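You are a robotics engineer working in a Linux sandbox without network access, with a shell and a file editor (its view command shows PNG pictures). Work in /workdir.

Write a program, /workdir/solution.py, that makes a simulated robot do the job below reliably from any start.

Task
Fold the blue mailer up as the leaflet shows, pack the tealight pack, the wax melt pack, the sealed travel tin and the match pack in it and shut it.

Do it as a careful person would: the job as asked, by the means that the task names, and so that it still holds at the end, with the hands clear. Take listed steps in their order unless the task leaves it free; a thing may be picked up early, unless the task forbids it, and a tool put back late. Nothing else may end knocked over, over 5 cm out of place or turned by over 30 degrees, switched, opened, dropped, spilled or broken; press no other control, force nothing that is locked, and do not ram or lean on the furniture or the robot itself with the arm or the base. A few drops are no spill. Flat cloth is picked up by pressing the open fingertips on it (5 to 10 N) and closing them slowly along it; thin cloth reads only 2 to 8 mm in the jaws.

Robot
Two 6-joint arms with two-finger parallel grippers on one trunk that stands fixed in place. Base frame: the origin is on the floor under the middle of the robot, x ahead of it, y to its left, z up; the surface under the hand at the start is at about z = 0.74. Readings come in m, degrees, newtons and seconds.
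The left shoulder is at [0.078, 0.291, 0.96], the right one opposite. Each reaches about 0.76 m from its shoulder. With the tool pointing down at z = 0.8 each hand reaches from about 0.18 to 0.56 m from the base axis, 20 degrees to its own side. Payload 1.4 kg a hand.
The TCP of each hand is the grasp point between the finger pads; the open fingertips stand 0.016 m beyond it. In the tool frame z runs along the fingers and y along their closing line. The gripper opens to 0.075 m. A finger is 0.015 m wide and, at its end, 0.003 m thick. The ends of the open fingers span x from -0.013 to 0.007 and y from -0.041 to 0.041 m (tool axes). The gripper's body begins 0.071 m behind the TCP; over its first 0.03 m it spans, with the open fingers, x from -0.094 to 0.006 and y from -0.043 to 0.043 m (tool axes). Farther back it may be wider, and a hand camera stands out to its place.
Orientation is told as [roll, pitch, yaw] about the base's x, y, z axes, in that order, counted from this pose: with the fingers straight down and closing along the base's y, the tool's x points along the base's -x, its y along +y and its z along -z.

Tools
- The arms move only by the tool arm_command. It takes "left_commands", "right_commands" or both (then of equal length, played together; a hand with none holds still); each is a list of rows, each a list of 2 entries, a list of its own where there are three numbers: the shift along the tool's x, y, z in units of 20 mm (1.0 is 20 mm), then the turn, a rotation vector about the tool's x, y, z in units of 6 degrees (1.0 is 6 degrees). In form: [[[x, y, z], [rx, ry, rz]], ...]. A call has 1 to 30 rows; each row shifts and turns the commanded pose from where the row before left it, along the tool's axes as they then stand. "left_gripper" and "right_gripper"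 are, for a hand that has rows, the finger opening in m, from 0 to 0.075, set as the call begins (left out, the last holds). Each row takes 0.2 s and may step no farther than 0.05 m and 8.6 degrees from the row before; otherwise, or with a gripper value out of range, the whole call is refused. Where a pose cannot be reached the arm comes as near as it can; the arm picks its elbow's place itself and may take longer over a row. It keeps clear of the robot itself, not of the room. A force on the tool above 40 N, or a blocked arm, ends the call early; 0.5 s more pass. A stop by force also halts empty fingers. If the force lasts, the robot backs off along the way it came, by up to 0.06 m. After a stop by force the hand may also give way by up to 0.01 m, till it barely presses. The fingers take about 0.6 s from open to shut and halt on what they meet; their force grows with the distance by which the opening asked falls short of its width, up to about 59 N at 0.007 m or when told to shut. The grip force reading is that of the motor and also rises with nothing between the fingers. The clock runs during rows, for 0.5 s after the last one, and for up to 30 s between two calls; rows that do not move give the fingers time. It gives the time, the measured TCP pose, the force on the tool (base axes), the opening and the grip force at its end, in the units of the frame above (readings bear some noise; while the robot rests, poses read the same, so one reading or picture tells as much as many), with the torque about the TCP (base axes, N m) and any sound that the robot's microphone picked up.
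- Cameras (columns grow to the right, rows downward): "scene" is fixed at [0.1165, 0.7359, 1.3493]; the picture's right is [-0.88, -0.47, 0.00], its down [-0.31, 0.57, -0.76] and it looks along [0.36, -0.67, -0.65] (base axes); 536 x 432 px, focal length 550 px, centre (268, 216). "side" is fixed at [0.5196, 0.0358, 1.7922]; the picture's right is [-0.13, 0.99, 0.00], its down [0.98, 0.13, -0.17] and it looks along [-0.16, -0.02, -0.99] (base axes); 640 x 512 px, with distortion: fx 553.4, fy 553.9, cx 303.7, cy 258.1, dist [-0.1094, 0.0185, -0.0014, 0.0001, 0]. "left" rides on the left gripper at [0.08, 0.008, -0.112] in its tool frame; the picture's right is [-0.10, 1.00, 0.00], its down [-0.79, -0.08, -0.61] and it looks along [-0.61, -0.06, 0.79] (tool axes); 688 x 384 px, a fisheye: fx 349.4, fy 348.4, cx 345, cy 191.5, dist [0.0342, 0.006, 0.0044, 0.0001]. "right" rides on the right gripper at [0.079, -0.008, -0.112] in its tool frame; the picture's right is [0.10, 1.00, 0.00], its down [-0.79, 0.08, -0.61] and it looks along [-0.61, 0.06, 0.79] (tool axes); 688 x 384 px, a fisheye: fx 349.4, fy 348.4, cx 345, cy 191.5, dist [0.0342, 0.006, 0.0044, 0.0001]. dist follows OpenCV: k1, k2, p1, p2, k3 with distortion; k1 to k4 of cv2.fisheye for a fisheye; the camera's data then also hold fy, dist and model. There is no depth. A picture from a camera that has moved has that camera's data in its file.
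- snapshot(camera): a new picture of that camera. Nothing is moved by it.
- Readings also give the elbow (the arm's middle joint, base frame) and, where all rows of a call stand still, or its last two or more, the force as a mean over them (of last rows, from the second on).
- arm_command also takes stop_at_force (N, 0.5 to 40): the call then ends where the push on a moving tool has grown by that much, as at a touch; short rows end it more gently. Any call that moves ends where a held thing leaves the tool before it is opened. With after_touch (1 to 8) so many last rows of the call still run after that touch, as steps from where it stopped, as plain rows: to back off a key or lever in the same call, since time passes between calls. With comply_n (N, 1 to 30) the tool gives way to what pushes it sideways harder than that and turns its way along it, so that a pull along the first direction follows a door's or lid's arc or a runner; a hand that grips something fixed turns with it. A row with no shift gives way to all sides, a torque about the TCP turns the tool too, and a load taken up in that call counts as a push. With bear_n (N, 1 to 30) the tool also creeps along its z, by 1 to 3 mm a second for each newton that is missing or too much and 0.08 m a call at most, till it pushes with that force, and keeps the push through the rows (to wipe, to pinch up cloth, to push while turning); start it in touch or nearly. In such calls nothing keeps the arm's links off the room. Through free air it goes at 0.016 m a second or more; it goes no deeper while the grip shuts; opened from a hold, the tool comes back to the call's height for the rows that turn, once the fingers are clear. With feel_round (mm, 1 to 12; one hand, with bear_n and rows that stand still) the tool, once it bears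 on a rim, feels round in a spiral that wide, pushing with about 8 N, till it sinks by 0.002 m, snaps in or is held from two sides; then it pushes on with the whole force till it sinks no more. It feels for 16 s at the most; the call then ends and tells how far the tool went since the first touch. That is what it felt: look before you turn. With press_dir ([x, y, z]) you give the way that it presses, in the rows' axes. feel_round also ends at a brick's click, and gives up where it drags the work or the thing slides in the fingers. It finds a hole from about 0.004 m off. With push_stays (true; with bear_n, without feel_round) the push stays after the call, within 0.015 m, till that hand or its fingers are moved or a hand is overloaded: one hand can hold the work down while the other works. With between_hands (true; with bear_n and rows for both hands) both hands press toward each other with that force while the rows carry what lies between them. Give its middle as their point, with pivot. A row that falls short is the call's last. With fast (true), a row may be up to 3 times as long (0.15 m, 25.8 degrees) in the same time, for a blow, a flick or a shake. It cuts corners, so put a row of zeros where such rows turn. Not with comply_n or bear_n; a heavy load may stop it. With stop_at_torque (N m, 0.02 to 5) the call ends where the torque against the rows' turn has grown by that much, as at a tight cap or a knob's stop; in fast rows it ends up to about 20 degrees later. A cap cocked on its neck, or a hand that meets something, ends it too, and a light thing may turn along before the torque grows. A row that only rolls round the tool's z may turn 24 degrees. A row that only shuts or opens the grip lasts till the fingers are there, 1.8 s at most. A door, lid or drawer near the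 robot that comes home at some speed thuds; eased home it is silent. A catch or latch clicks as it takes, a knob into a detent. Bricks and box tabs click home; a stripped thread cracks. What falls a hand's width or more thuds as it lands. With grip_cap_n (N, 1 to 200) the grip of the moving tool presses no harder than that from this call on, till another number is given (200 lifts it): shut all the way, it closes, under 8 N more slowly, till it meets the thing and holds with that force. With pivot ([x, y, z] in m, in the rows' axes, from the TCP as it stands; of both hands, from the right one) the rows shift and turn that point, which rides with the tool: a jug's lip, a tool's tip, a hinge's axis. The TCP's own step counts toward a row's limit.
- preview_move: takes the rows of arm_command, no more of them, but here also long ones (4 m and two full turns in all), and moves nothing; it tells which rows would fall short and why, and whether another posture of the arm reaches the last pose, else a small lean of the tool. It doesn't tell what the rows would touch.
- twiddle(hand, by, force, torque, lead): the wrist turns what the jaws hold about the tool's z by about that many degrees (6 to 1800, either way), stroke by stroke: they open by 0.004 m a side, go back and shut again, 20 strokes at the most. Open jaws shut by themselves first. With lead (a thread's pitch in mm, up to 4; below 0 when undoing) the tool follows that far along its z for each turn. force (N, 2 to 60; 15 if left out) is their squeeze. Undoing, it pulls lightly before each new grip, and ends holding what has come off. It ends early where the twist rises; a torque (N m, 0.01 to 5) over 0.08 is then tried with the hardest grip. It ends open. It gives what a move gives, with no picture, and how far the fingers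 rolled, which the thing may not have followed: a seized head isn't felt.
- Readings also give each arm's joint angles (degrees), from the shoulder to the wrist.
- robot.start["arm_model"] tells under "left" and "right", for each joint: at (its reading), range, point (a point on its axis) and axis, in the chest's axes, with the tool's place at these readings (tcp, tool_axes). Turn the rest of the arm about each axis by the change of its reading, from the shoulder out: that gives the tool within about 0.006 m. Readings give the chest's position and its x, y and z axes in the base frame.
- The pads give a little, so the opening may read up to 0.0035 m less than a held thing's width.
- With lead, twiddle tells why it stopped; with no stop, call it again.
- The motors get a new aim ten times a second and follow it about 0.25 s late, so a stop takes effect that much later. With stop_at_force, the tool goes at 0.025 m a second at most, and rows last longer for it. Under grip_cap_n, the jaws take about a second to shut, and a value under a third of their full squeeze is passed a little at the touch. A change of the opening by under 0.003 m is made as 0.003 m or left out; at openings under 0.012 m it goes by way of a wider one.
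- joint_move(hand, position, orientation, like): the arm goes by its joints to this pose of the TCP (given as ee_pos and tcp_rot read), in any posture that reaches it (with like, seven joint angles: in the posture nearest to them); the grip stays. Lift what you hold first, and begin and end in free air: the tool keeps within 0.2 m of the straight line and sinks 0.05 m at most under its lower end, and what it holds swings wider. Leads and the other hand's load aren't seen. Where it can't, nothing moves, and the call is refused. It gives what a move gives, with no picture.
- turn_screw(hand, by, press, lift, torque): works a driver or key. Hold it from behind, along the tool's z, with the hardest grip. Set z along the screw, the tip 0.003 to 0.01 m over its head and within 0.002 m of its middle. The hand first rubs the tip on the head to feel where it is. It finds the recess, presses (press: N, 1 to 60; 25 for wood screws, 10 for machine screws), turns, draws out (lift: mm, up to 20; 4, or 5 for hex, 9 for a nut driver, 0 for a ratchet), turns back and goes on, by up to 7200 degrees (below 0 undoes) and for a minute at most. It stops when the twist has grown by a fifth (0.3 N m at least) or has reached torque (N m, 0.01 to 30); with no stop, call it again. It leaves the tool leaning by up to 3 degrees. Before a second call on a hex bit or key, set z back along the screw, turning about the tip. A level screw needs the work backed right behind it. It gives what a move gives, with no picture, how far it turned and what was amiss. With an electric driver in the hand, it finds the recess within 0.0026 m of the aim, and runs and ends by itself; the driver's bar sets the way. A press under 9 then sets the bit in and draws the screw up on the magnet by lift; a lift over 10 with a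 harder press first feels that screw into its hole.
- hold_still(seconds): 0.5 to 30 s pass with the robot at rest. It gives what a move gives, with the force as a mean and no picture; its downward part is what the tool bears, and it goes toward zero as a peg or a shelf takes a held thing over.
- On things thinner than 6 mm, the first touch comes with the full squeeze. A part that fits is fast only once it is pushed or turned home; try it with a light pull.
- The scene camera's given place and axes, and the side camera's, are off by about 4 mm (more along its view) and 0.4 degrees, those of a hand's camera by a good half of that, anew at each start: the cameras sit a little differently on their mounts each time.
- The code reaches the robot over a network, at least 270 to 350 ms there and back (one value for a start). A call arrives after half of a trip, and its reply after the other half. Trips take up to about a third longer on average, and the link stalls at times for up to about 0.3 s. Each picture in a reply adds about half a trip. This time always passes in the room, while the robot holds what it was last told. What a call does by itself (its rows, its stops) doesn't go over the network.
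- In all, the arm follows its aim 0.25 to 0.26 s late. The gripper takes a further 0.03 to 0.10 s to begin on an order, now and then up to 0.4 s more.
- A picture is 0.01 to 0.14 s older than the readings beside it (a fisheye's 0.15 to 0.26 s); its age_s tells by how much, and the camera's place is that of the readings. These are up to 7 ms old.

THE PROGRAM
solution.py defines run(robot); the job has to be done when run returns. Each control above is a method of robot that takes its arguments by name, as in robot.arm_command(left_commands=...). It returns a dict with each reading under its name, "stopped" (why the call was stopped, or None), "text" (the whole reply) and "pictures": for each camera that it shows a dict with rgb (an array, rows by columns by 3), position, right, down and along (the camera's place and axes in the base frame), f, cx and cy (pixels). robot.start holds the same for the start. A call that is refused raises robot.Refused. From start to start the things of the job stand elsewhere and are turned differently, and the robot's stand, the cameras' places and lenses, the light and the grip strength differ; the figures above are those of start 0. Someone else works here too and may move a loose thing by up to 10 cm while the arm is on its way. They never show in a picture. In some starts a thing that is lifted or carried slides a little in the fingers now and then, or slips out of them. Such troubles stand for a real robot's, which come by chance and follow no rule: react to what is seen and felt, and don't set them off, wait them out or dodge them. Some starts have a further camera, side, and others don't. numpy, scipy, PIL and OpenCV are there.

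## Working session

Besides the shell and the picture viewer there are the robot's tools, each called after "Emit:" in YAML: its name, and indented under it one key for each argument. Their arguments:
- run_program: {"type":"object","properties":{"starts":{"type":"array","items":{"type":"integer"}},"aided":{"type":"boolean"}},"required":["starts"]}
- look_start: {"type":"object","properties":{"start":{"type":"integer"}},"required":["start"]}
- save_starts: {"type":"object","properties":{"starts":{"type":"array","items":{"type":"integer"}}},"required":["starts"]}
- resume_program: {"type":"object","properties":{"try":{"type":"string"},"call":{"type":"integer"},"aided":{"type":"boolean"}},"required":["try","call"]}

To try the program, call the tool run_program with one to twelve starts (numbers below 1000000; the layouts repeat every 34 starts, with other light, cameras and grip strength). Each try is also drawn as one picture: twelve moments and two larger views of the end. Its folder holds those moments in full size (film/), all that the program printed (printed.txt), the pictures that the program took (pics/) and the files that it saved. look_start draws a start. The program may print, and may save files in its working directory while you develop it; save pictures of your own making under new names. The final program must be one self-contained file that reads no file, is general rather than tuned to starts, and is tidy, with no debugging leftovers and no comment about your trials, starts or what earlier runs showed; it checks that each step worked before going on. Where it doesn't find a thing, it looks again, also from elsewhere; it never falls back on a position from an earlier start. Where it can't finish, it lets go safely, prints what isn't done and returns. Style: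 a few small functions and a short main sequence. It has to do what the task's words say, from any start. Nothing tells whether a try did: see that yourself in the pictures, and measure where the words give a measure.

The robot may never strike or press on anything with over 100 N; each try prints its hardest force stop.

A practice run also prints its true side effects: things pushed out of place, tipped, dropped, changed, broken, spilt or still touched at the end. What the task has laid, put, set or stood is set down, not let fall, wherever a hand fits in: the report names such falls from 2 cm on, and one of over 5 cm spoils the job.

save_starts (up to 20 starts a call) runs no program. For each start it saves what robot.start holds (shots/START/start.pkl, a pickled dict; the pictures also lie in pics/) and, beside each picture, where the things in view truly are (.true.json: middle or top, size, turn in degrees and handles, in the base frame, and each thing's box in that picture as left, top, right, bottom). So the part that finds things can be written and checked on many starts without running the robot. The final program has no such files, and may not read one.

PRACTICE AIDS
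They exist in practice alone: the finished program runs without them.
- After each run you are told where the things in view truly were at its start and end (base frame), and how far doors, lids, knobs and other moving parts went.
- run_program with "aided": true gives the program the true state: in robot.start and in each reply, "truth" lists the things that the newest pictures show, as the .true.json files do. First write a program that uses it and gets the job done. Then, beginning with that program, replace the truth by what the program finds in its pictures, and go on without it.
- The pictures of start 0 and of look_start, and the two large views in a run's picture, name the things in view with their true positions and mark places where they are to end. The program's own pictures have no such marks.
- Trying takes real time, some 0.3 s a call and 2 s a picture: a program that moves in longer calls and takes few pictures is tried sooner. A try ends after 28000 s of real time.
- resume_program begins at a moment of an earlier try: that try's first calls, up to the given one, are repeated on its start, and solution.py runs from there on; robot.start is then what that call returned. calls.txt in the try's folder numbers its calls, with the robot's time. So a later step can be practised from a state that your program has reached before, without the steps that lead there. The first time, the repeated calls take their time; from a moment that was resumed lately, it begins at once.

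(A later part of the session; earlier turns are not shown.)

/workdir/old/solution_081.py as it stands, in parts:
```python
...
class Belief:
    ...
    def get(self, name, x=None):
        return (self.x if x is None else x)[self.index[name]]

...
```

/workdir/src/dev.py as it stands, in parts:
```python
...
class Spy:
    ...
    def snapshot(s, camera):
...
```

```bash
cd /workdir && tail -42 runs/081_start91/calls.txt | cut -c1-220; ls runs/081_start91/pics | grep png | tail -14; cat tools/pics.py; cat src/dev.py
```

```text
432 808.2 s arm_command
433 810.0 s arm_command
434 812.5 s arm_command
435 813.0 s snapshot
436 813.6 s snapshot
437 814.2 s snapshot
438 817.0 s arm_command
439 818.6 s arm_command
440 822.4 s arm_command
441 824.1 s arm_command
442 826.8 s arm_command
443 827.2 s snapshot
444 827.8 s snapshot
445 828.3 s snapshot
446 831.8 s arm_command
447 832.2 s snapshot
448 832.8 s snapshot
449 833.4 s snapshot
450 836.6 s arm_command
451 840.4 s arm_command
452 841.6 s arm_command
453 843.0 s arm_command
454 844.3 s arm_command
455 846.2 s arm_command
456 847.3 s arm_command
457 848.6 s arm_command
458 850.0 s arm_command
459 852.9 s arm_command
460 854.4 s arm_command
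461 856.0 s arm_command
462 857.5 s arm_command
463 859.0 s arm_command
464 860.9 s arm_command
465 863.8 s arm_command
466 865.1 s arm_command
467 869.8 s arm_command
468 876.1 s arm_command
469 879.5 s arm_command
470 880.0 s snapshot
471 880.5 s snapshot
472 881.1 s snapshot
473 881.7 s snapshot
460_scene.png
473_left.png
474_right.png
475_scene.png
481_left.png
482_right.png
483_scene.png
485_left.png
486_right.png
487_scene.png
509_left.png
510_right.png
511_scene.png
512_side.png
"""pics.py cols scale RUN.START first last [camera] -> montage of the program's pictures by call number"""
import sys,glob,cv2,numpy as np,json,os
cols,sc=int(sys.argv[1]),float(sys.argv[2]); r,s=sys.argv[3].split('.'); a,b=int(sys.argv[4]),int(sys.argv[5]); cam=sys.argv[6] if len(sys.argv)>6 else ''
d='/workdir/runs/%03d_start%s/pics/'%(int(r),s); ims=[]
for f in sorted(glob.glob(d+'*%s.png'%cam)):
    n=int(os.path.basename(f).split('_')[0])
    if a<=n<=b:
        im=cv2.resize(cv2.imread(f),None,fx=sc,fy=sc,interpolation=cv2.INTER_AREA); cv2.putText(im,os.path.basename(f)[:-4],(4,16),0,0.55,(0,0,255),2); ims.append(im)
h,w=max(i.shape[0] for i in ims),max(i.shape[1] for i in ims)
ims=[cv2.copyMakeBorder(i,0,h-i.shape[0],0,w-i.shape[1],0) for i in ims]; ims+=[ims[0]*0]*(-len(ims)%cols)
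cv2.imwrite('/workdir/view/a.png',np.vstack([np.hstack(ims[k:k+cols]) for k in range(0,len(ims),cols)])); print(len(ims))
from main import *
import pickle, time, sys, traceback, glob
np.set_printoptions(precision=4, suppress=True, linewidth=200)
SHORT = {'front wall': 'front', 'back wall': 'back', 'lid': 'lid', 'tuck flap': 'tuck'}
for _s, _n in (('L', 'left'), ('R', 'right')):
    for _k, _v in {'front ear': 'fear', 'back ear': 'bear', 'outer wall': 'outer', 'wall top': 'top', 'inner wall': 'inner', 'lid wing': 'wing'}.items():
        SHORT[_n + ' ' + _k] = _v + _s
class DEV:
    n = 0; calls = 0; truth = {}; fresh = {}; seen = {}; job = None; file = None; matched = 0; stop = None; resume = None; start = None; peeks = (); experiment = None; call = None; retry = False; cams = ('scene',)
def caller():
    f, o = sys._getframe(1), []
    while f:
        n = f.f_code.co_name
        if n not in ('work', 'help', 'move', 'send', 'play', 'run', 'dev_run', 'go', '<listcomp>', '<lambda>', 'view', 'arm_command', 'snapshot', 'look', 'joint_move', 'odd') and not n.startswith('dev_'):
            o.append(n)
        f = f.f_back
        if len(o) == 2 or f is None or f.f_code.co_name == 'dev_run': break
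    return '/'.join(o[::-1])
def log(*a):
    print('%6.1f c%d' % (DEV.job.rig.last['clock'] if DEV.job else 0, DEV.calls), *a, file=DEV.file, flush=True)
class Spy:
    def __init__(s, robot): s.robot, s.start, s.Refused = robot, robot.start, robot.Refused
    def odd(s, r):
        DEV.calls += 1
        odd = [l for l in r['text'].split('\n') if not l.startswith(('clock', 'left_', 'right_', 'chest', 'stopped')) and 'joints allow' not in l and 'stops so far' not in l]
        if odd or r['stopped']: log('!!', caller(), r['stopped'] or '', *odd)
        return r
    def arm_command(s, **k): return s.odd(s.robot.arm_command(**k))
    def joint_move(s, **k): log('joint_move'); return s.odd(s.robot.joint_move(**k))
    def hold_still(s, **k): return s.odd(s.robot.hold_still(**k))
    def snapshot(s, camera):
        r = s.robot.snapshot(camera=camera); DEV.n += 1; DEV.calls += 1
        now = {t['name']: t for t in r.get('truth') or []}; DEV.truth.update(now); DEV.fresh.update(now)
        pic, rig = r['pictures'][camera], DEV.job.rig
        hand = next((h for h in rig.hands.values() if h.name == camera), None)
        p = hand.view(pic)(rig.belief.x) if hand else pic
        pickle.dump(dict(tag=caller(), cam=camera, pic=dict(p, rgb=cv2.imencode('.png', pic['rgb'][..., ::-1], [cv2.IMWRITE_PNG_COMPRESSION, 1])[1]), raw={k: v for k, v in pic.items() if k != 'rgb'},
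                         q=hand and hand.bent(camera_pose(pic) @ np.linalg.inv(hand.mount)), truth=r.get('truth'), true={h: H.true() for h, H in rig.hands.items()},
                         w={h: H.reading('grip_width') for h, H in rig.hands.items()}, x=rig.belief.x.copy(), cov=rig.belief.cov.copy(), clock=rig.last['clock']), open('log_%03d.pkl' % DEV.n, 'wb'))
        return r
def true_angles(T): return {SHORT[k[12:]]: t['now'] for k, t in T.items() if k[12:] in SHORT and 'now' in t}
def versus(job, everything=False):
    B, T = job.belief, DEV.fresh; DEV.fresh = {}; A, p = true_angles(T), B.get('place')
    o = 'at %.0f %.0f %.0f' % (p[0] * 1000, p[1] * 1000, np.degrees(p[2]))
    if 'blue mailer' in T:
        m = T['blue mailer']; o += ' err %.0f %.0f %.0f' % (*(p[:2] - m['centre'][:2]) * 1000, (np.degrees(p[2]) - m['yaw'] + 180) % 360 - 180) + (' TILT%s' % m['tilt'] if m['tilt'] > 1 else '')
    for f, v in B.angles().items():
        t = A.get(f, v)
        if (f in A or everything > 1) and ((abs(t - v) > 4 and everything != 1) or abs(t - DEV.seen.get(f, 0)) > 2.5 or (everything > 1 and abs(t) > 2)):
            o += ' %s=%.0f(%s)' % (f, v, '%.0f' % t if f in A else '?'); DEV.seen[f] = t
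    return o
def wrap(owner, name, after):
    plain = owner[name] if isinstance(owner, dict) else getattr(owner, name)
    def dev_hook(*a, **k):
        t = time.process_time(); r = plain(*a, **k); after(r, time.process_time() - t, *a, **k); return r
    if isinstance(owner, dict): owner[name] = dev_hook
    else: setattr(owner, name, dev_hook)
def dev_update(r, t, B, views, *a):
    DEV.matched = r
    if caller().split('/')[-1] in ('calibrate', 'seek_mailer'): log('#%d' % DEV.n, caller(), 'n%d ag%.2f' % (r, B.agreement(views)), versus(DEV.job))
def dev_look(r, t, job, *a, **k): log('#%d LOOK' % DEV.n, caller(), 'n%d ag%.2f' % (DEV.matched, job.belief.agreement(r)), versus(job), '%.1fs' % t)
def dev_move(r, t, rig, **k):
    job, o = DEV.job, ''
    for h in 'LR':
        if h in k:
            p, F = job.feel(h); g = k[h][-1] if isinstance(k[h], list) else k[h]; g = g[0] if isinstance(g, tuple) else g
            e = np.linalg.inv(job.frame())[:3, :3] @ (apply(rig.hands[h].true(), TIP) - apply(g, TIP)) * 1000
            o += ' | %s %.0f %.0f %.0f e %.0f %.0f %.0f F %.1f %.1f %.1f w%.1f' % (h, *p, *e, *F, rig.hands[h].opening())
    log(' ', caller(), o); save_state(job, None)
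    if caller().split('/')[-1] in DEV.peeks: peek(job, cams=DEV.cams)
def dev_note(r, t, job, views, names, *a):
    o = ''
    for n in names:
        T = DEV.fresh.get(n); p = job.items.get(n)
        o += ' | %s ' % n[:6] + ('%.0f %.0f %.0f' % (p[0] * 1000, p[1] * 1000, np.degrees(p[2])) if n in r else 'unseen')
        if T: o += ' err %.0f %.0f %.0f' % (*(p[:2] - T['centre'][:2]) * 1000, (np.degrees(p[2]) - T['yaw'] + 90) % 180 - 90) if n in r else ' (in view at %s)' % T['centre']
    DEV.fresh = {}; log('#%d ITEM' % DEV.n, caller(), o)
def dev_felt(r, t, arc, near):
    if arc.axes is not None: log('    felt %s %.0f>%.1f T%.1f' % (arc.crease, near, *r))
def dev_wedge(r, t, job): log('    wedge lid %.0f tuck %.0f' % r)
wrap(globals(), 'felt_lid', dev_wedge)
def dev_pause(r, t, rig, s):
    if 'pause' in DEV.peeks: peek(DEV.job, 'paused', DEV.cams)
wrap(Rig, 'pause', dev_pause); wrap(Belief, 'update', dev_update); wrap(Job, 'look', dev_look); wrap(Rig, 'move', dev_move); wrap(globals(), 'note_items', dev_note); wrap(Arc, 'felt', dev_felt)
def dev_withdraw(job, plain=Job.withdraw):
    why = str(sys.exc_info()[1])[:70]; log('!! WITHDRAW', why); print('retry at %.0f c%d:' % (job.rig.last['clock'], DEV.calls), why); peek(job, 'failed', ('scene',)); plain(job)
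Job.withdraw = dev_withdraw
def peek(job, tag='', cams=('scene', 'left', 'right')):
    for c in cams: job.rig.view(c)
    o = versus(job, 2 if tag in ('end', 'failed') else 1); log('#%d PEEK' % DEV.n, tag, o); return o
def save_state(job, k):
    rig = job.rig
    S = dict(k=k, clock=rig.last['clock'], calls=DEV.calls, x=rig.belief.x, cov=rig.belief.cov, fixed=rig.fixed, job={a: b for a, b in job.__dict__.items() if a not in ('rig', 'belief', 'room')}, room=job.room and job.room.__dict__,
             ee=np.r_[rig.last['left_ee_pos'], rig.last['right_ee_pos']], H={h: (H.cmd, H.mount, H.shift, H.kin.__dict__) for h, H in rig.hands.items()})
    if k: pickle.dump(S, open('state_%s_c%d.pkl' % (k, DEV.calls), 'wb'))
    else:
        with open('states.pkl', 'ab') as f: pickle.dump(S, f)
def stream(f):
    with open(f, 'rb') as f:
        while f.peek(1): yield pickle.load(f)
def upgrade(x, cov):
    if len(x) < len(Belief().x):
        x, cov = np.insert(x, 3, 0), np.insert(np.insert(cov, 3, 0, 0), 3, 0, 1); cov[3, 3] = 0.0025
    return x, cov
def load_state(robot):
    ee = np.r_[robot.start['left_ee_pos'], robot.start['right_ee_pos']]
    files = glob.glob('/workdir/runs/%s*/%s' % (DEV.resume or '', 'states.pkl' if DEV.experiment else 'state_*_c*.pkl'))
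    S = min((S for f in files for S in stream(f)), key=lambda S: abs(S['clock'] - robot.start['clock']) * 0.0002 + abs(ee - S['ee']).sum() if DEV.call is None else abs(S['calls'] - DEV.call))
    rig = Rig.__new__(Rig); rig.robot, rig.last, rig.belief, rig.fixed, rig.clicks, rig.hands, rig.mishaps = robot, robot.start, Belief(), S['fixed'], 0, {}, 0
    rig.belief.x, rig.belief.cov = upgrade(S['x'], S['cov'])
    for h, (cmd, mount, shift, kin) in S['H'].items():
        H = rig.hands[h] = Hand.__new__(Hand); H.rig, H.name, H.cmd, H.mount, H.shift = rig, NAME[h], cmd, mount, shift
        H.kin = Kin.__new__(Kin); H.kin.__dict__.update(kin)
    job = Job(rig); job.__dict__.update(S['job']); job.room = Room.__new__(Room); job.room.__dict__.update(S['room']); DEV.calls = S['calls']
    print('resumed', S['k'], S['calls'], 'clock', S['clock'], robot.start['clock'], 'ee off %.4f' % abs(ee - S['ee']).max())
    return job, S['k'] and [s.__name__ for s in STEPS].index(S['k'])
def dev_run(robot):
    DEV.file = open('log.txt', 'w'); robot = Spy(robot)
    job, first = load_state(robot) if robot.start['clock'] > 1 else (Job(Rig(robot)), 0)
    DEV.job = job; steps = [DEV.experiment] if DEV.experiment and robot.start['clock'] > 1 else STEPS[first:]
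    for step in steps:
        if step in STEPS[1:]: save_state(job, step.__name__)
        log('=====', step.__name__)
        try:
            attempt(job, step) if DEV.retry else step(job)
        except (Failed, robot.Refused) as why:
            log('FAILED', why); print('FAILED in', step.__name__, 'at', job.rig.last['clock'], str(why)[:90]); peek(job, 'failed'); return
        except Exception:
            print(traceback.format_exc()[-900:]); log(traceback.format_exc()); return
        if step.__name__ == DEV.stop: break
    if step in STEPS[:-1]: save_state(job, STEPS[STEPS.index(step) + 1].__name__)
    print('END', job.rig.last['clock']); peek(job, 'end')
run = dev_run
```

```bash
cd /workdir && ls runs/081_start91 runs/081_start91/film; python3 - <<'P'
import cv2,numpy as np
def crop(f,box,sc):
    im=cv2.imread(f); im=np.uint8(255*(im/255.)**0.6); x0,y0,x1,y1=box
    return cv2.resize(im[y0:y1,x0:x1],None,fx=sc,fy=sc,interpolation=cv2.INTER_CUBIC)
d='runs/081_start91/pics/'
a=crop(d+'485_left.png',(260,0,480,165),3); b=crop(d+'509_left.png',(0,90,220,255),3); c=crop(d+'510_right.png',(468,100,688,265),3); e=crop(d+'486_right.png',(234,0,454,165),3)
cv2.imwrite('view/a.png',np.vstack([np.hstack([a,e]),np.hstack([b,c])]))
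P
```

```text
runs/081_start91:
calls.txt
film
film.png
pics
printed.txt
solution.py

runs/081_start91/film:
00_0s.png
01_69s.png
02_132s.png
03_210s.png
04_332s.png
05_424s.png
06_538s.png
07_662s.png
08_738s.png
09_791s.png
10_833s.png
11_882s.png
```

View /workdir/view/a.png

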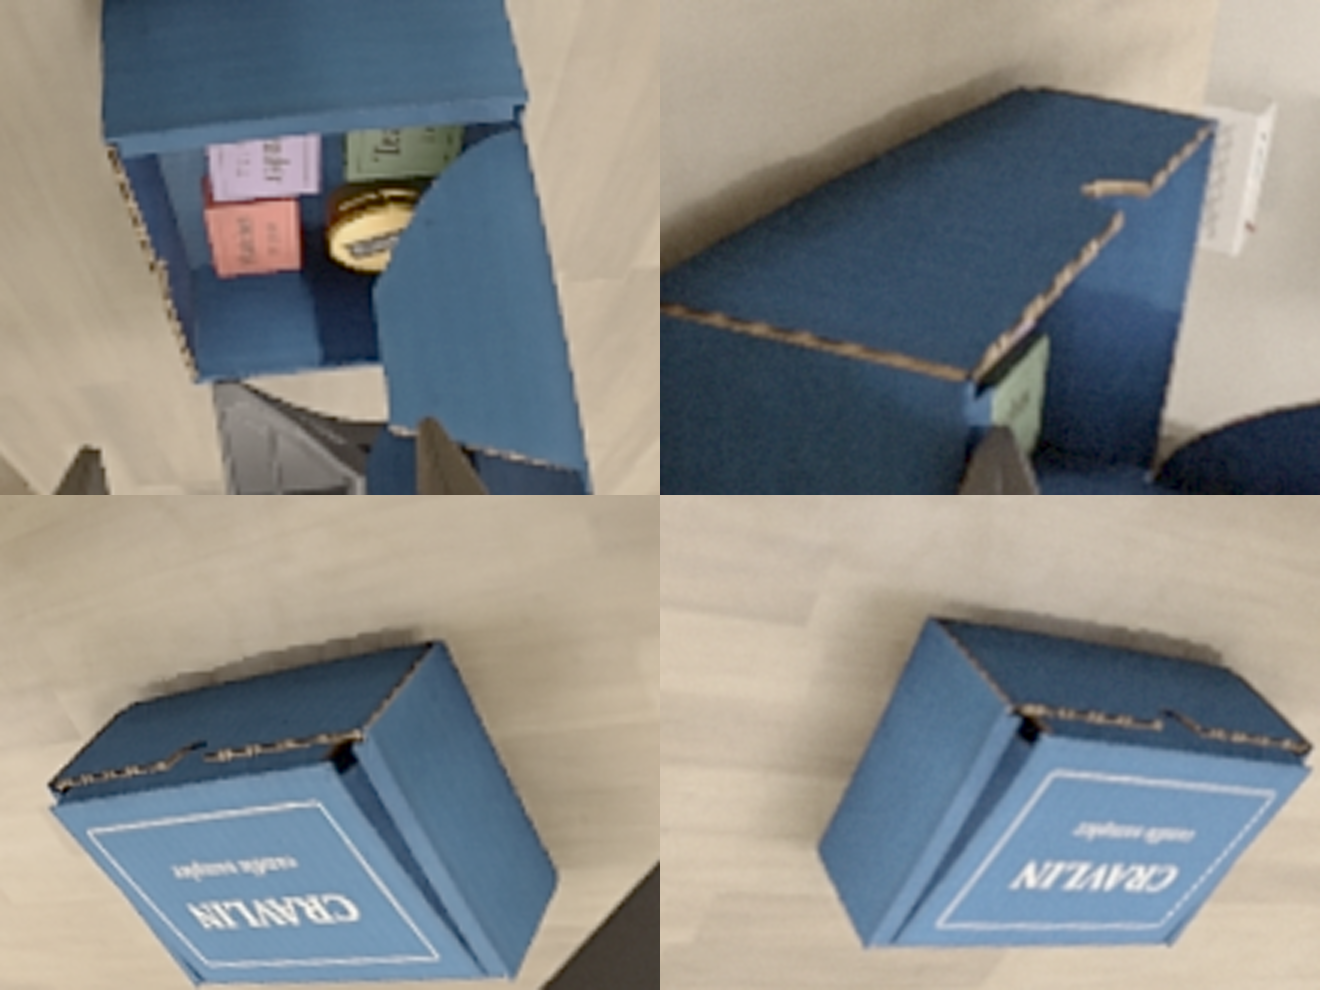

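```bash
cd /workdir && grep -n "joint_move" runs/081_start93/calls.txt runs/081_start95/calls.txt; ls runs/081_start93/pics | grep png | tail -75 | tr '\n' ' '; python3 tools/pics.py 5 0.58 081.93 400 620 scene
```

```text
runs/081_start93/calls.txt:526:526 914.9 s joint_move
runs/081_start93/calls.txt:528:528 917.0 s joint_move
runs/081_start95/calls.txt:68:68 114.0 s joint_move
runs/081_start95/calls.txt:70:70 118.3 s joint_move
runs/081_start95/calls.txt:572:572 1018.3 s joint_move
runs/081_start95/calls.txt:574:574 1020.4 s joint_move
344_left.png 345_right.png 346_scene.png 349_left.png 351_left.png 360_left.png 364_left.png 371_left.png 372_scene.png 379_left.png 383_left.png 391_left.png 392_scene.png 399_left.png 403_right.png 413_right.png 416_right.png 423_right.png 424_scene.png 431_right.png 435_right.png 442_right.png 443_scene.png 450_right.png 453_left.png 454_right.png 455_scene.png 458_left.png 459_right.png 460_scene.png 467_left.png 468_right.png 469_scene.png 471_left.png 472_right.png 473_scene.png 478_left.png 479_right.png 480_scene.png 493_left.png 494_right.png 495_scene.png 497_left.png 498_right.png 499_scene.png 509_left.png 510_right.png 511_scene.png 524_left.png 525_right.png 526_scene.png 532_left.png 533_right.png 534_scene.png 536_left.png 537_right.png 538_scene.png 560_left.png 561_right.png 562_scene.png 563_side.png 568_left.png 569_right.png 570_scene.png 571_side.png 574_left.png 575_right.png 576_scene.png 578_left.png 579_right.png 580_scene.png 601_left.png 602_right.png 603_scene.png 604_side.png 20
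```

View /workdir/view/a.png

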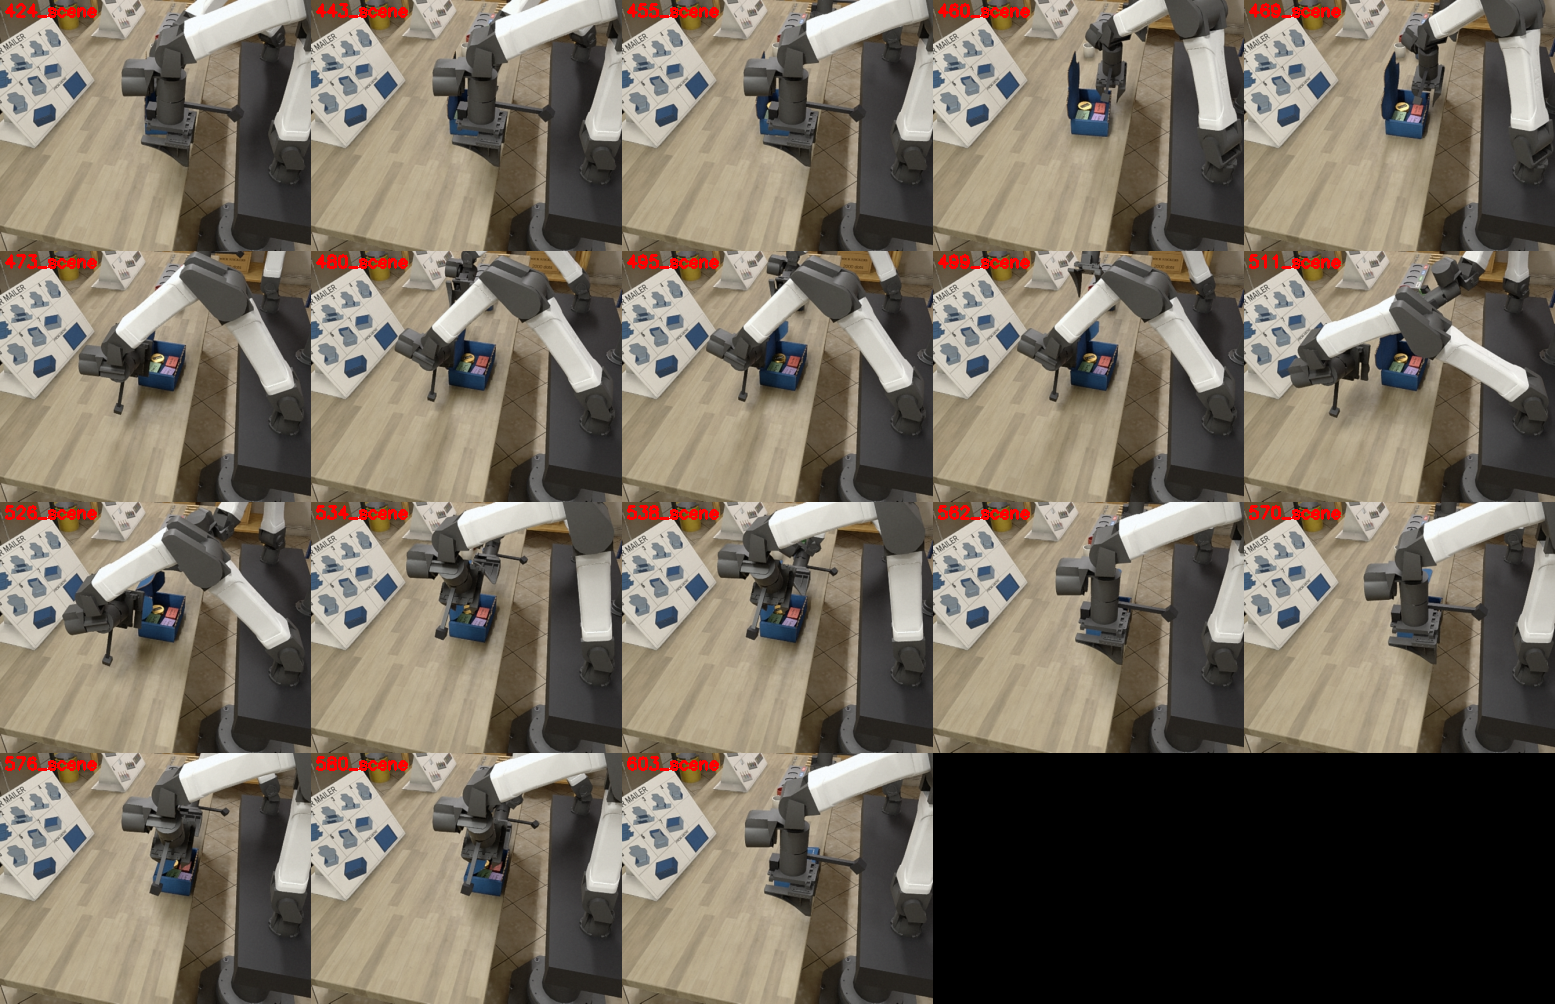

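```bash
cd /workdir && python3 - <<'P'
import cv2,numpy as np
def crop(f,box,sc):
    im=cv2.imread(f); im=np.uint8(255*(im/255.)**0.6); x0,y0,x1,y1=box
    o=cv2.resize(im[y0:y1,x0:x1],None,fx=sc,fy=sc,interpolation=cv2.INTER_CUBIC); cv2.putText(o,f.split('start')[-1].replace('/pics/',' '),(4,16),0,0.55,(0,0,255),2); return o
d='runs/081_start93/pics/'; e='runs/081_start95/pics/'
import glob; print([f.split('/')[-1] for f in sorted(glob.glob(e+'*.png'))[-20:]])
L,M,R=(0,50,250,240),(250,0,500,190),(438,50,688,240)
rows=[[crop(d+'536_left.png',M,2),crop(d+'560_left.png',L,2),crop(d+'561_right.png',R,2)],[crop(d+'578_left.png',M,2),crop(d+'601_left.png',L,2),crop(d+'602_right.png',R,2)]]
fl=sorted(glob.glob(e+'*_left.png')); fr=sorted(glob.glob(e+'*_right.png'))
rows.append([crop(fl[-4],M,2),crop(fl[-3],L,2),crop(fr[-3],R,2)])
cv2.imwrite('view/a.png',np.vstack([np.hstack(r) for r in rows]))
P
```

```text
['571_right.png', '572_scene.png', '578_left.png', '579_right.png', '580_scene.png', '582_left.png', '583_right.png', '584_scene.png', '606_left.png', '607_right.png', '608_scene.png', '609_side.png', '614_left.png', '615_right.png', '616_scene.png', '617_side.png', '623_left.png', '624_right.png', '625_scene.png', '626_side.png']
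```

View /workdir/view/a.png

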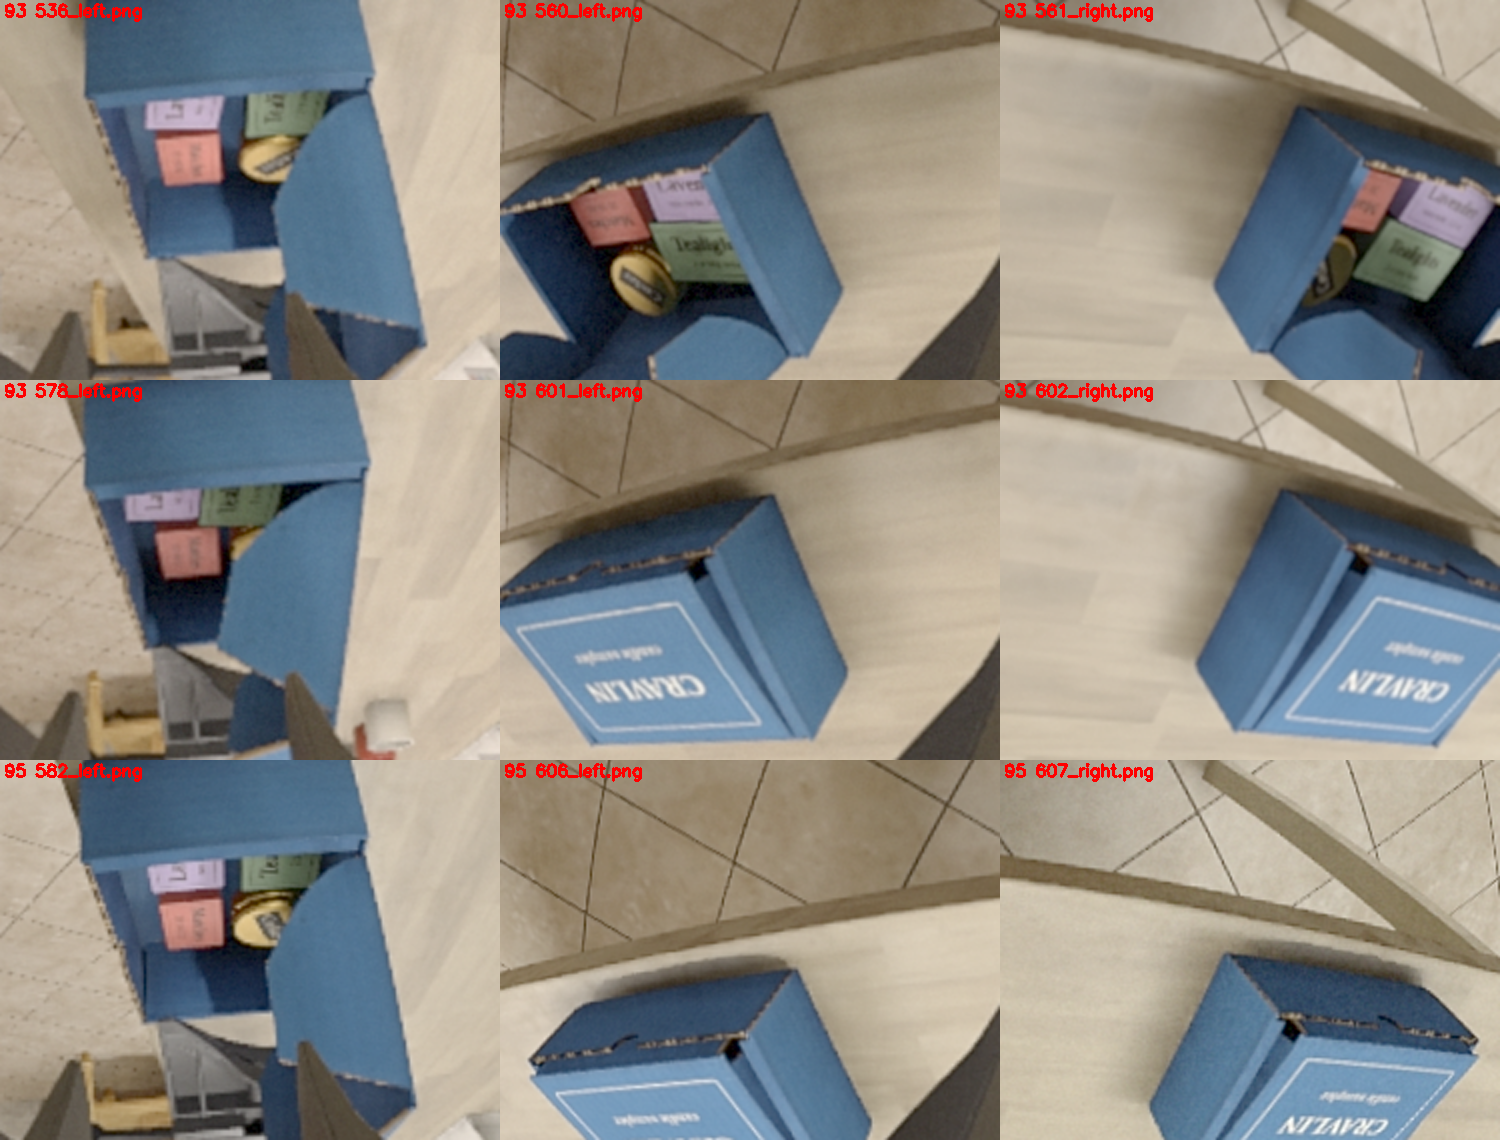

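```bash
cd /workdir
cat > solution.py <<'P'
import numpy as np
def run(robot):
    T = {}
    for c in ('left', 'right', 'scene', 'side'):
        for t in robot.snapshot(camera=c).get('truth') or []:
            T[t['name']] = t
    m = T.get('blue mailer'); print(m)
    for n, t in T.items():
        if 'cup' not in n: print(n, t.get('centre'), t.get('yaw'), t.get('now'), t.get('tilt'))
P
sed -n 1,60p src/blank.py
```

```text
from base import *

TABLE = 0.74
CARD = 0.0025
TIN = 'sealed travel tin'
ITEMS = {'tealight pack': (82, 42, 19), 'wax melt pack': (75, 40, 18), TIN: (50, 50, 21), 'match pack': (56, 36, 17)}


def mirrored(points):
    return points + [(-x, y) for x, y in points[::-1]]


def build_panels():
    """name -> (parent, point on the crease, its axis, outline) in mm, in the flat blank's frame; the base tips about its back edge."""
    X, Y = np.array([1.0, 0, 0]), np.array([0, 1.0, 0])
    panels = {
        'base': (None, (0, 59), -X, mirrored([(93, -59), (93, 59)])),
        'front': ('base', (0, -59), -X, mirrored([(0, -106), (6, -108), (9, -112), (10, -116.5), (90, -116.5), (90, -59)])),
        'back': ('base', (0, 59), X, mirrored([(90, 59), (90, 117)])),
        'lid': ('back', (0, 117), X, mirrored([(82, 117), (82, 231.4)])),
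        'tuck': ('lid', (0, 231.4), X, mirrored([(77.5, 231.4), (77.5, 264), (75, 273), (69, 280), (60, 283)])),
    }
    ear = [(90, 62), (140, 62), (145, 66), (145, 98), (121, 112), (90, 115)]
    for side, s in (('L', -1), ('R', 1)):
        parts = {
            'outer': ('base', 93.2, [(93.2, -59.5), (151.2, -59.5), (151.2, 59.5), (93.2, 59.5)]),
            'top': ('outer' + side, 151.2, [(151.2, -55.5), (158, -55.5), (158, 55.5), (151.2, 55.5)]),
            'inner': ('top' + side, 158, [(158, -55.5), (214, -52.5), (214, 52.5), (158, 55.5)]),
            'fear': ('front', 90, [(x, -y) for x, y in ear[::-1]]),
            'bear': ('back', 90, ear),
            'wing': ('lid', 82, [(82, 120), (92, 122), (103, 129), (113, 139), (122, 152), (131, 168), (131, 207), (82, 225)]),
        }
        for name, (parent, x, outline) in parts.items():
            panels[name + side] = (parent, (s * x, 0), -s * Y, [(s * u, v) for u, v in outline][::s])
    return panels


PANELS = build_panels()


def crease_pose(name, angle):
    _, point, axis, _ = PANELS[name]
    R, p = turn(axis, angle), np.array([*point, CARD * 500]) / 1000
    return pose(p - R @ p, R)


def panel_pose(name, angles):
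    parent = PANELS[name][0]
    return (panel_pose(parent, angles) if parent else np.eye(4)) @ crease_pose(name, angles[name])


def panel_poses(angles):
    poses = {}
    for name, (parent, *_) in PANELS.items():
        poses[name] = poses.get(parent, np.eye(4)) @ crease_pose(name, angles.get(name, 0.0))
    return poses
```

Emit:
resume_program:
  try: "081_start91"
  call: 446
  aided: true

```text
start 91: the program ran to its end; ended at 834 s after 4 calls; force stops 0; side effects: sampler box right roll is still touched; picture: runs/082_start91/film.png
truly, at the start (base frame, m): blue mailer middle [0.432, -0.011, 0.741], turned -21.0 degrees; tealight pack middle [0.401, 0.392, 0.749], turned -154.0 degrees; blue mailer inside top [0.434, -0.007, 0.743], turned -21.0 degrees; wax melt pack middle [0.31, 0.289, 0.749], turned -103.0 degrees; sealed travel tin middle [0.303, -0.325, 0.75], turned -39.0 degrees; match pack middle [0.367, -0.197, 0.748], turned -7.0 degrees; blue mailer left lid wing middle [0.397, 0.19, 0.741], turned to 0.0 degrees (shut 90.0, open 0.0); blue mailer front wall middle [0.401, -0.093, 0.741], turned to 0.0 degrees (shut 90.0, open 0.0); blue mailer left back ear middle [0.354, 0.111, 0.741], turned to 0.0 degrees (shut 90.0, open 0.0); blue mailer left front ear middle [0.293, -0.051, 0.741], turned to -0.0 degrees (shut 90.0, open 0.0); blue mailer right front ear middle [0.51, -0.133, 0.741], turned to -0.0 degrees (shut 90.0, open 0.0); blue mailer lid middle [0.494, 0.152, 0.741], turned to -0.0 degrees (shut 90.0, open 0.0); blue mailer left wall top middle [0.287, 0.044, 0.741], turned to 0.0 degrees (shut 90.0, open 0.0); blue mailer left inner wall middle [0.257, 0.055, 0.741], turned to 0.0 degrees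 (shut 90.0, open 0.0); blue mailer left outer wall middle [0.317, 0.032, 0.741], turned to -0.0 degrees (shut 90.0, open 0.0); blue mailer back wall middle [0.463, 0.072, 0.741], turned to -0.0 degrees (shut 90.0, open 0.0)
truly, at the end (base frame, m): blue mailer middle [0.412, 0.01, 0.741], turned -90.0 degrees; tealight pack middle [0.445, 0.05, 0.753], turned 89.0 degrees; blue mailer inside top [0.416, 0.01, 0.743], turned -90.0 degrees; wax melt pack middle [0.395, 0.039, 0.752], turned -92.0 degrees; sealed travel tin middle [0.442, -0.036, 0.753], turned 21.0 degrees; match pack middle [0.387, -0.032, 0.751], turned 90.0 degrees; blue mailer right front ear middle [0.38, -0.08, 0.769], turned to 90.1 degrees (shut 90.0, open 0.0); blue mailer right wall top middle [0.413, -0.079, 0.8], turned to 80.7 degrees (shut 90.0, open 0.0); blue mailer right outer wall middle [0.413, -0.083, 0.771], turned to 90.5 degrees (shut 90.0, open 0.0); blue mailer right inner wall middle [0.413, -0.076, 0.772], turned to 98.5 degrees (shut 90.0, open 0.0); blue mailer right lid wing middle [0.45, -0.071, 0.858], turned to 92.4 degrees (shut 90.0, open 0.0); blue mailer front wall middle [0.353, 0.01, 0.77], turned to 89.7 degrees (shut 90.0, open 0.0); blue mailer back wall middle [0.471, 0.011, 0.771], turned to 89.5 degrees (shut 90.0, open 0.0); blue mailer lid middle [0.471, 0.011, 0.857], turned to 0.8 degrees (shut 90.0, open 0.0); blue mailer left lid wing middle [0.449, 0.091, 0.858], turned to 94.7 degrees (shut 90.0, open 0.0); blue mailer tuck flap middle [0.449, 0.011, 0.928], turned to 57.5 degrees (shut 90.0, open 0.0)
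truly, parts that move: blue mailer left lid wing turns from 90 (shut) to 0 (open) degrees: 0 at the start, -0.6 to 172 on the way, 94.7 at the end; blue mailer front wall turns from 90 (shut) to 0 (open) degrees: 0 at the start, 0 to 146.9 on the way, 89.7 at the end; blue mailer left back ear turns from 90 (shut) to 0 (open) degrees: 0 at the start, -42.7 to 171.9 on the way, 89.5 at the end; blue mailer left front ear turns from 90 (shut) to 0 (open) degrees: -0 at the start, -27.9 to 166 on the way, 89.5 at the end; blue mailer right front ear turns from 90 (shut) to 0 (open) degrees: -0 at the start, -27.9 to 166.5 on the way, 90.1 at the end; blue mailer lid turns from 90 (shut) to 0 (open) degrees: -0 at the start, -13.5 to 59 on the way, 0.8 at the end; blue mailer left wall top turns from 90 (shut) to 0 (open) degrees: 0 at the start, 0 to 99.1 on the way, 80.5 at the end; blue mailer left inner wall turns from 90 (shut) to 0 (open) degrees: 0 at the start, 0 to 107 on the way, 98.7 at the end
{'name': 'blue mailer', 'centre': [0.412, 0.01, 0.741], 'size': [0.186, 0.118, 0.003], 'yaw': -90.0, 'tilt': 0, 'foot_top_z': [0.74, 0.743]}
blue mailer [0.412, 0.01, 0.741] -90.0 None 0
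tealight pack [0.445, 0.05, 0.753] 89.0 None 0
blue mailer inside None -90.0 None None
wax melt pack [0.395, 0.039, 0.752] -92.0 None 0
sealed travel tin [0.442, -0.036, 0.753] 21.0 None 0
match pack [0.387, -0.032, 0.751] 90.0 None 0
blue mailer right front ear [0.38, -0.08, 0.769] None 90.1 None
blue mailer right wall top [0.413, -0.079, 0.8] None 80.7 None
blue mailer right outer wall [0.413, -0.083, 0.771] None 90.5 None
blue mailer right inner wall [0.413, -0.076, 0.772] None 98.5 None
blue mailer right back ear [0.446, -0.079, 0.769] None 90.6 None
blue mailer right lid wing [0.45, -0.071, 0.858] None 92.4 None
blue mailer front wall [0.353, 0.01, 0.77] None 89.7 None
blue mailer back wall [0.471, 0.011, 0.771] None 89.5 None
blue mailer lid [0.471, 0.011, 0.857] None 0.8 None
blue mailer left lid wing [0.449, 0.091, 0.858] None 94.7 None
blue mailer tuck flap [0.449, 0.011, 0.928] None 57.5 None
```

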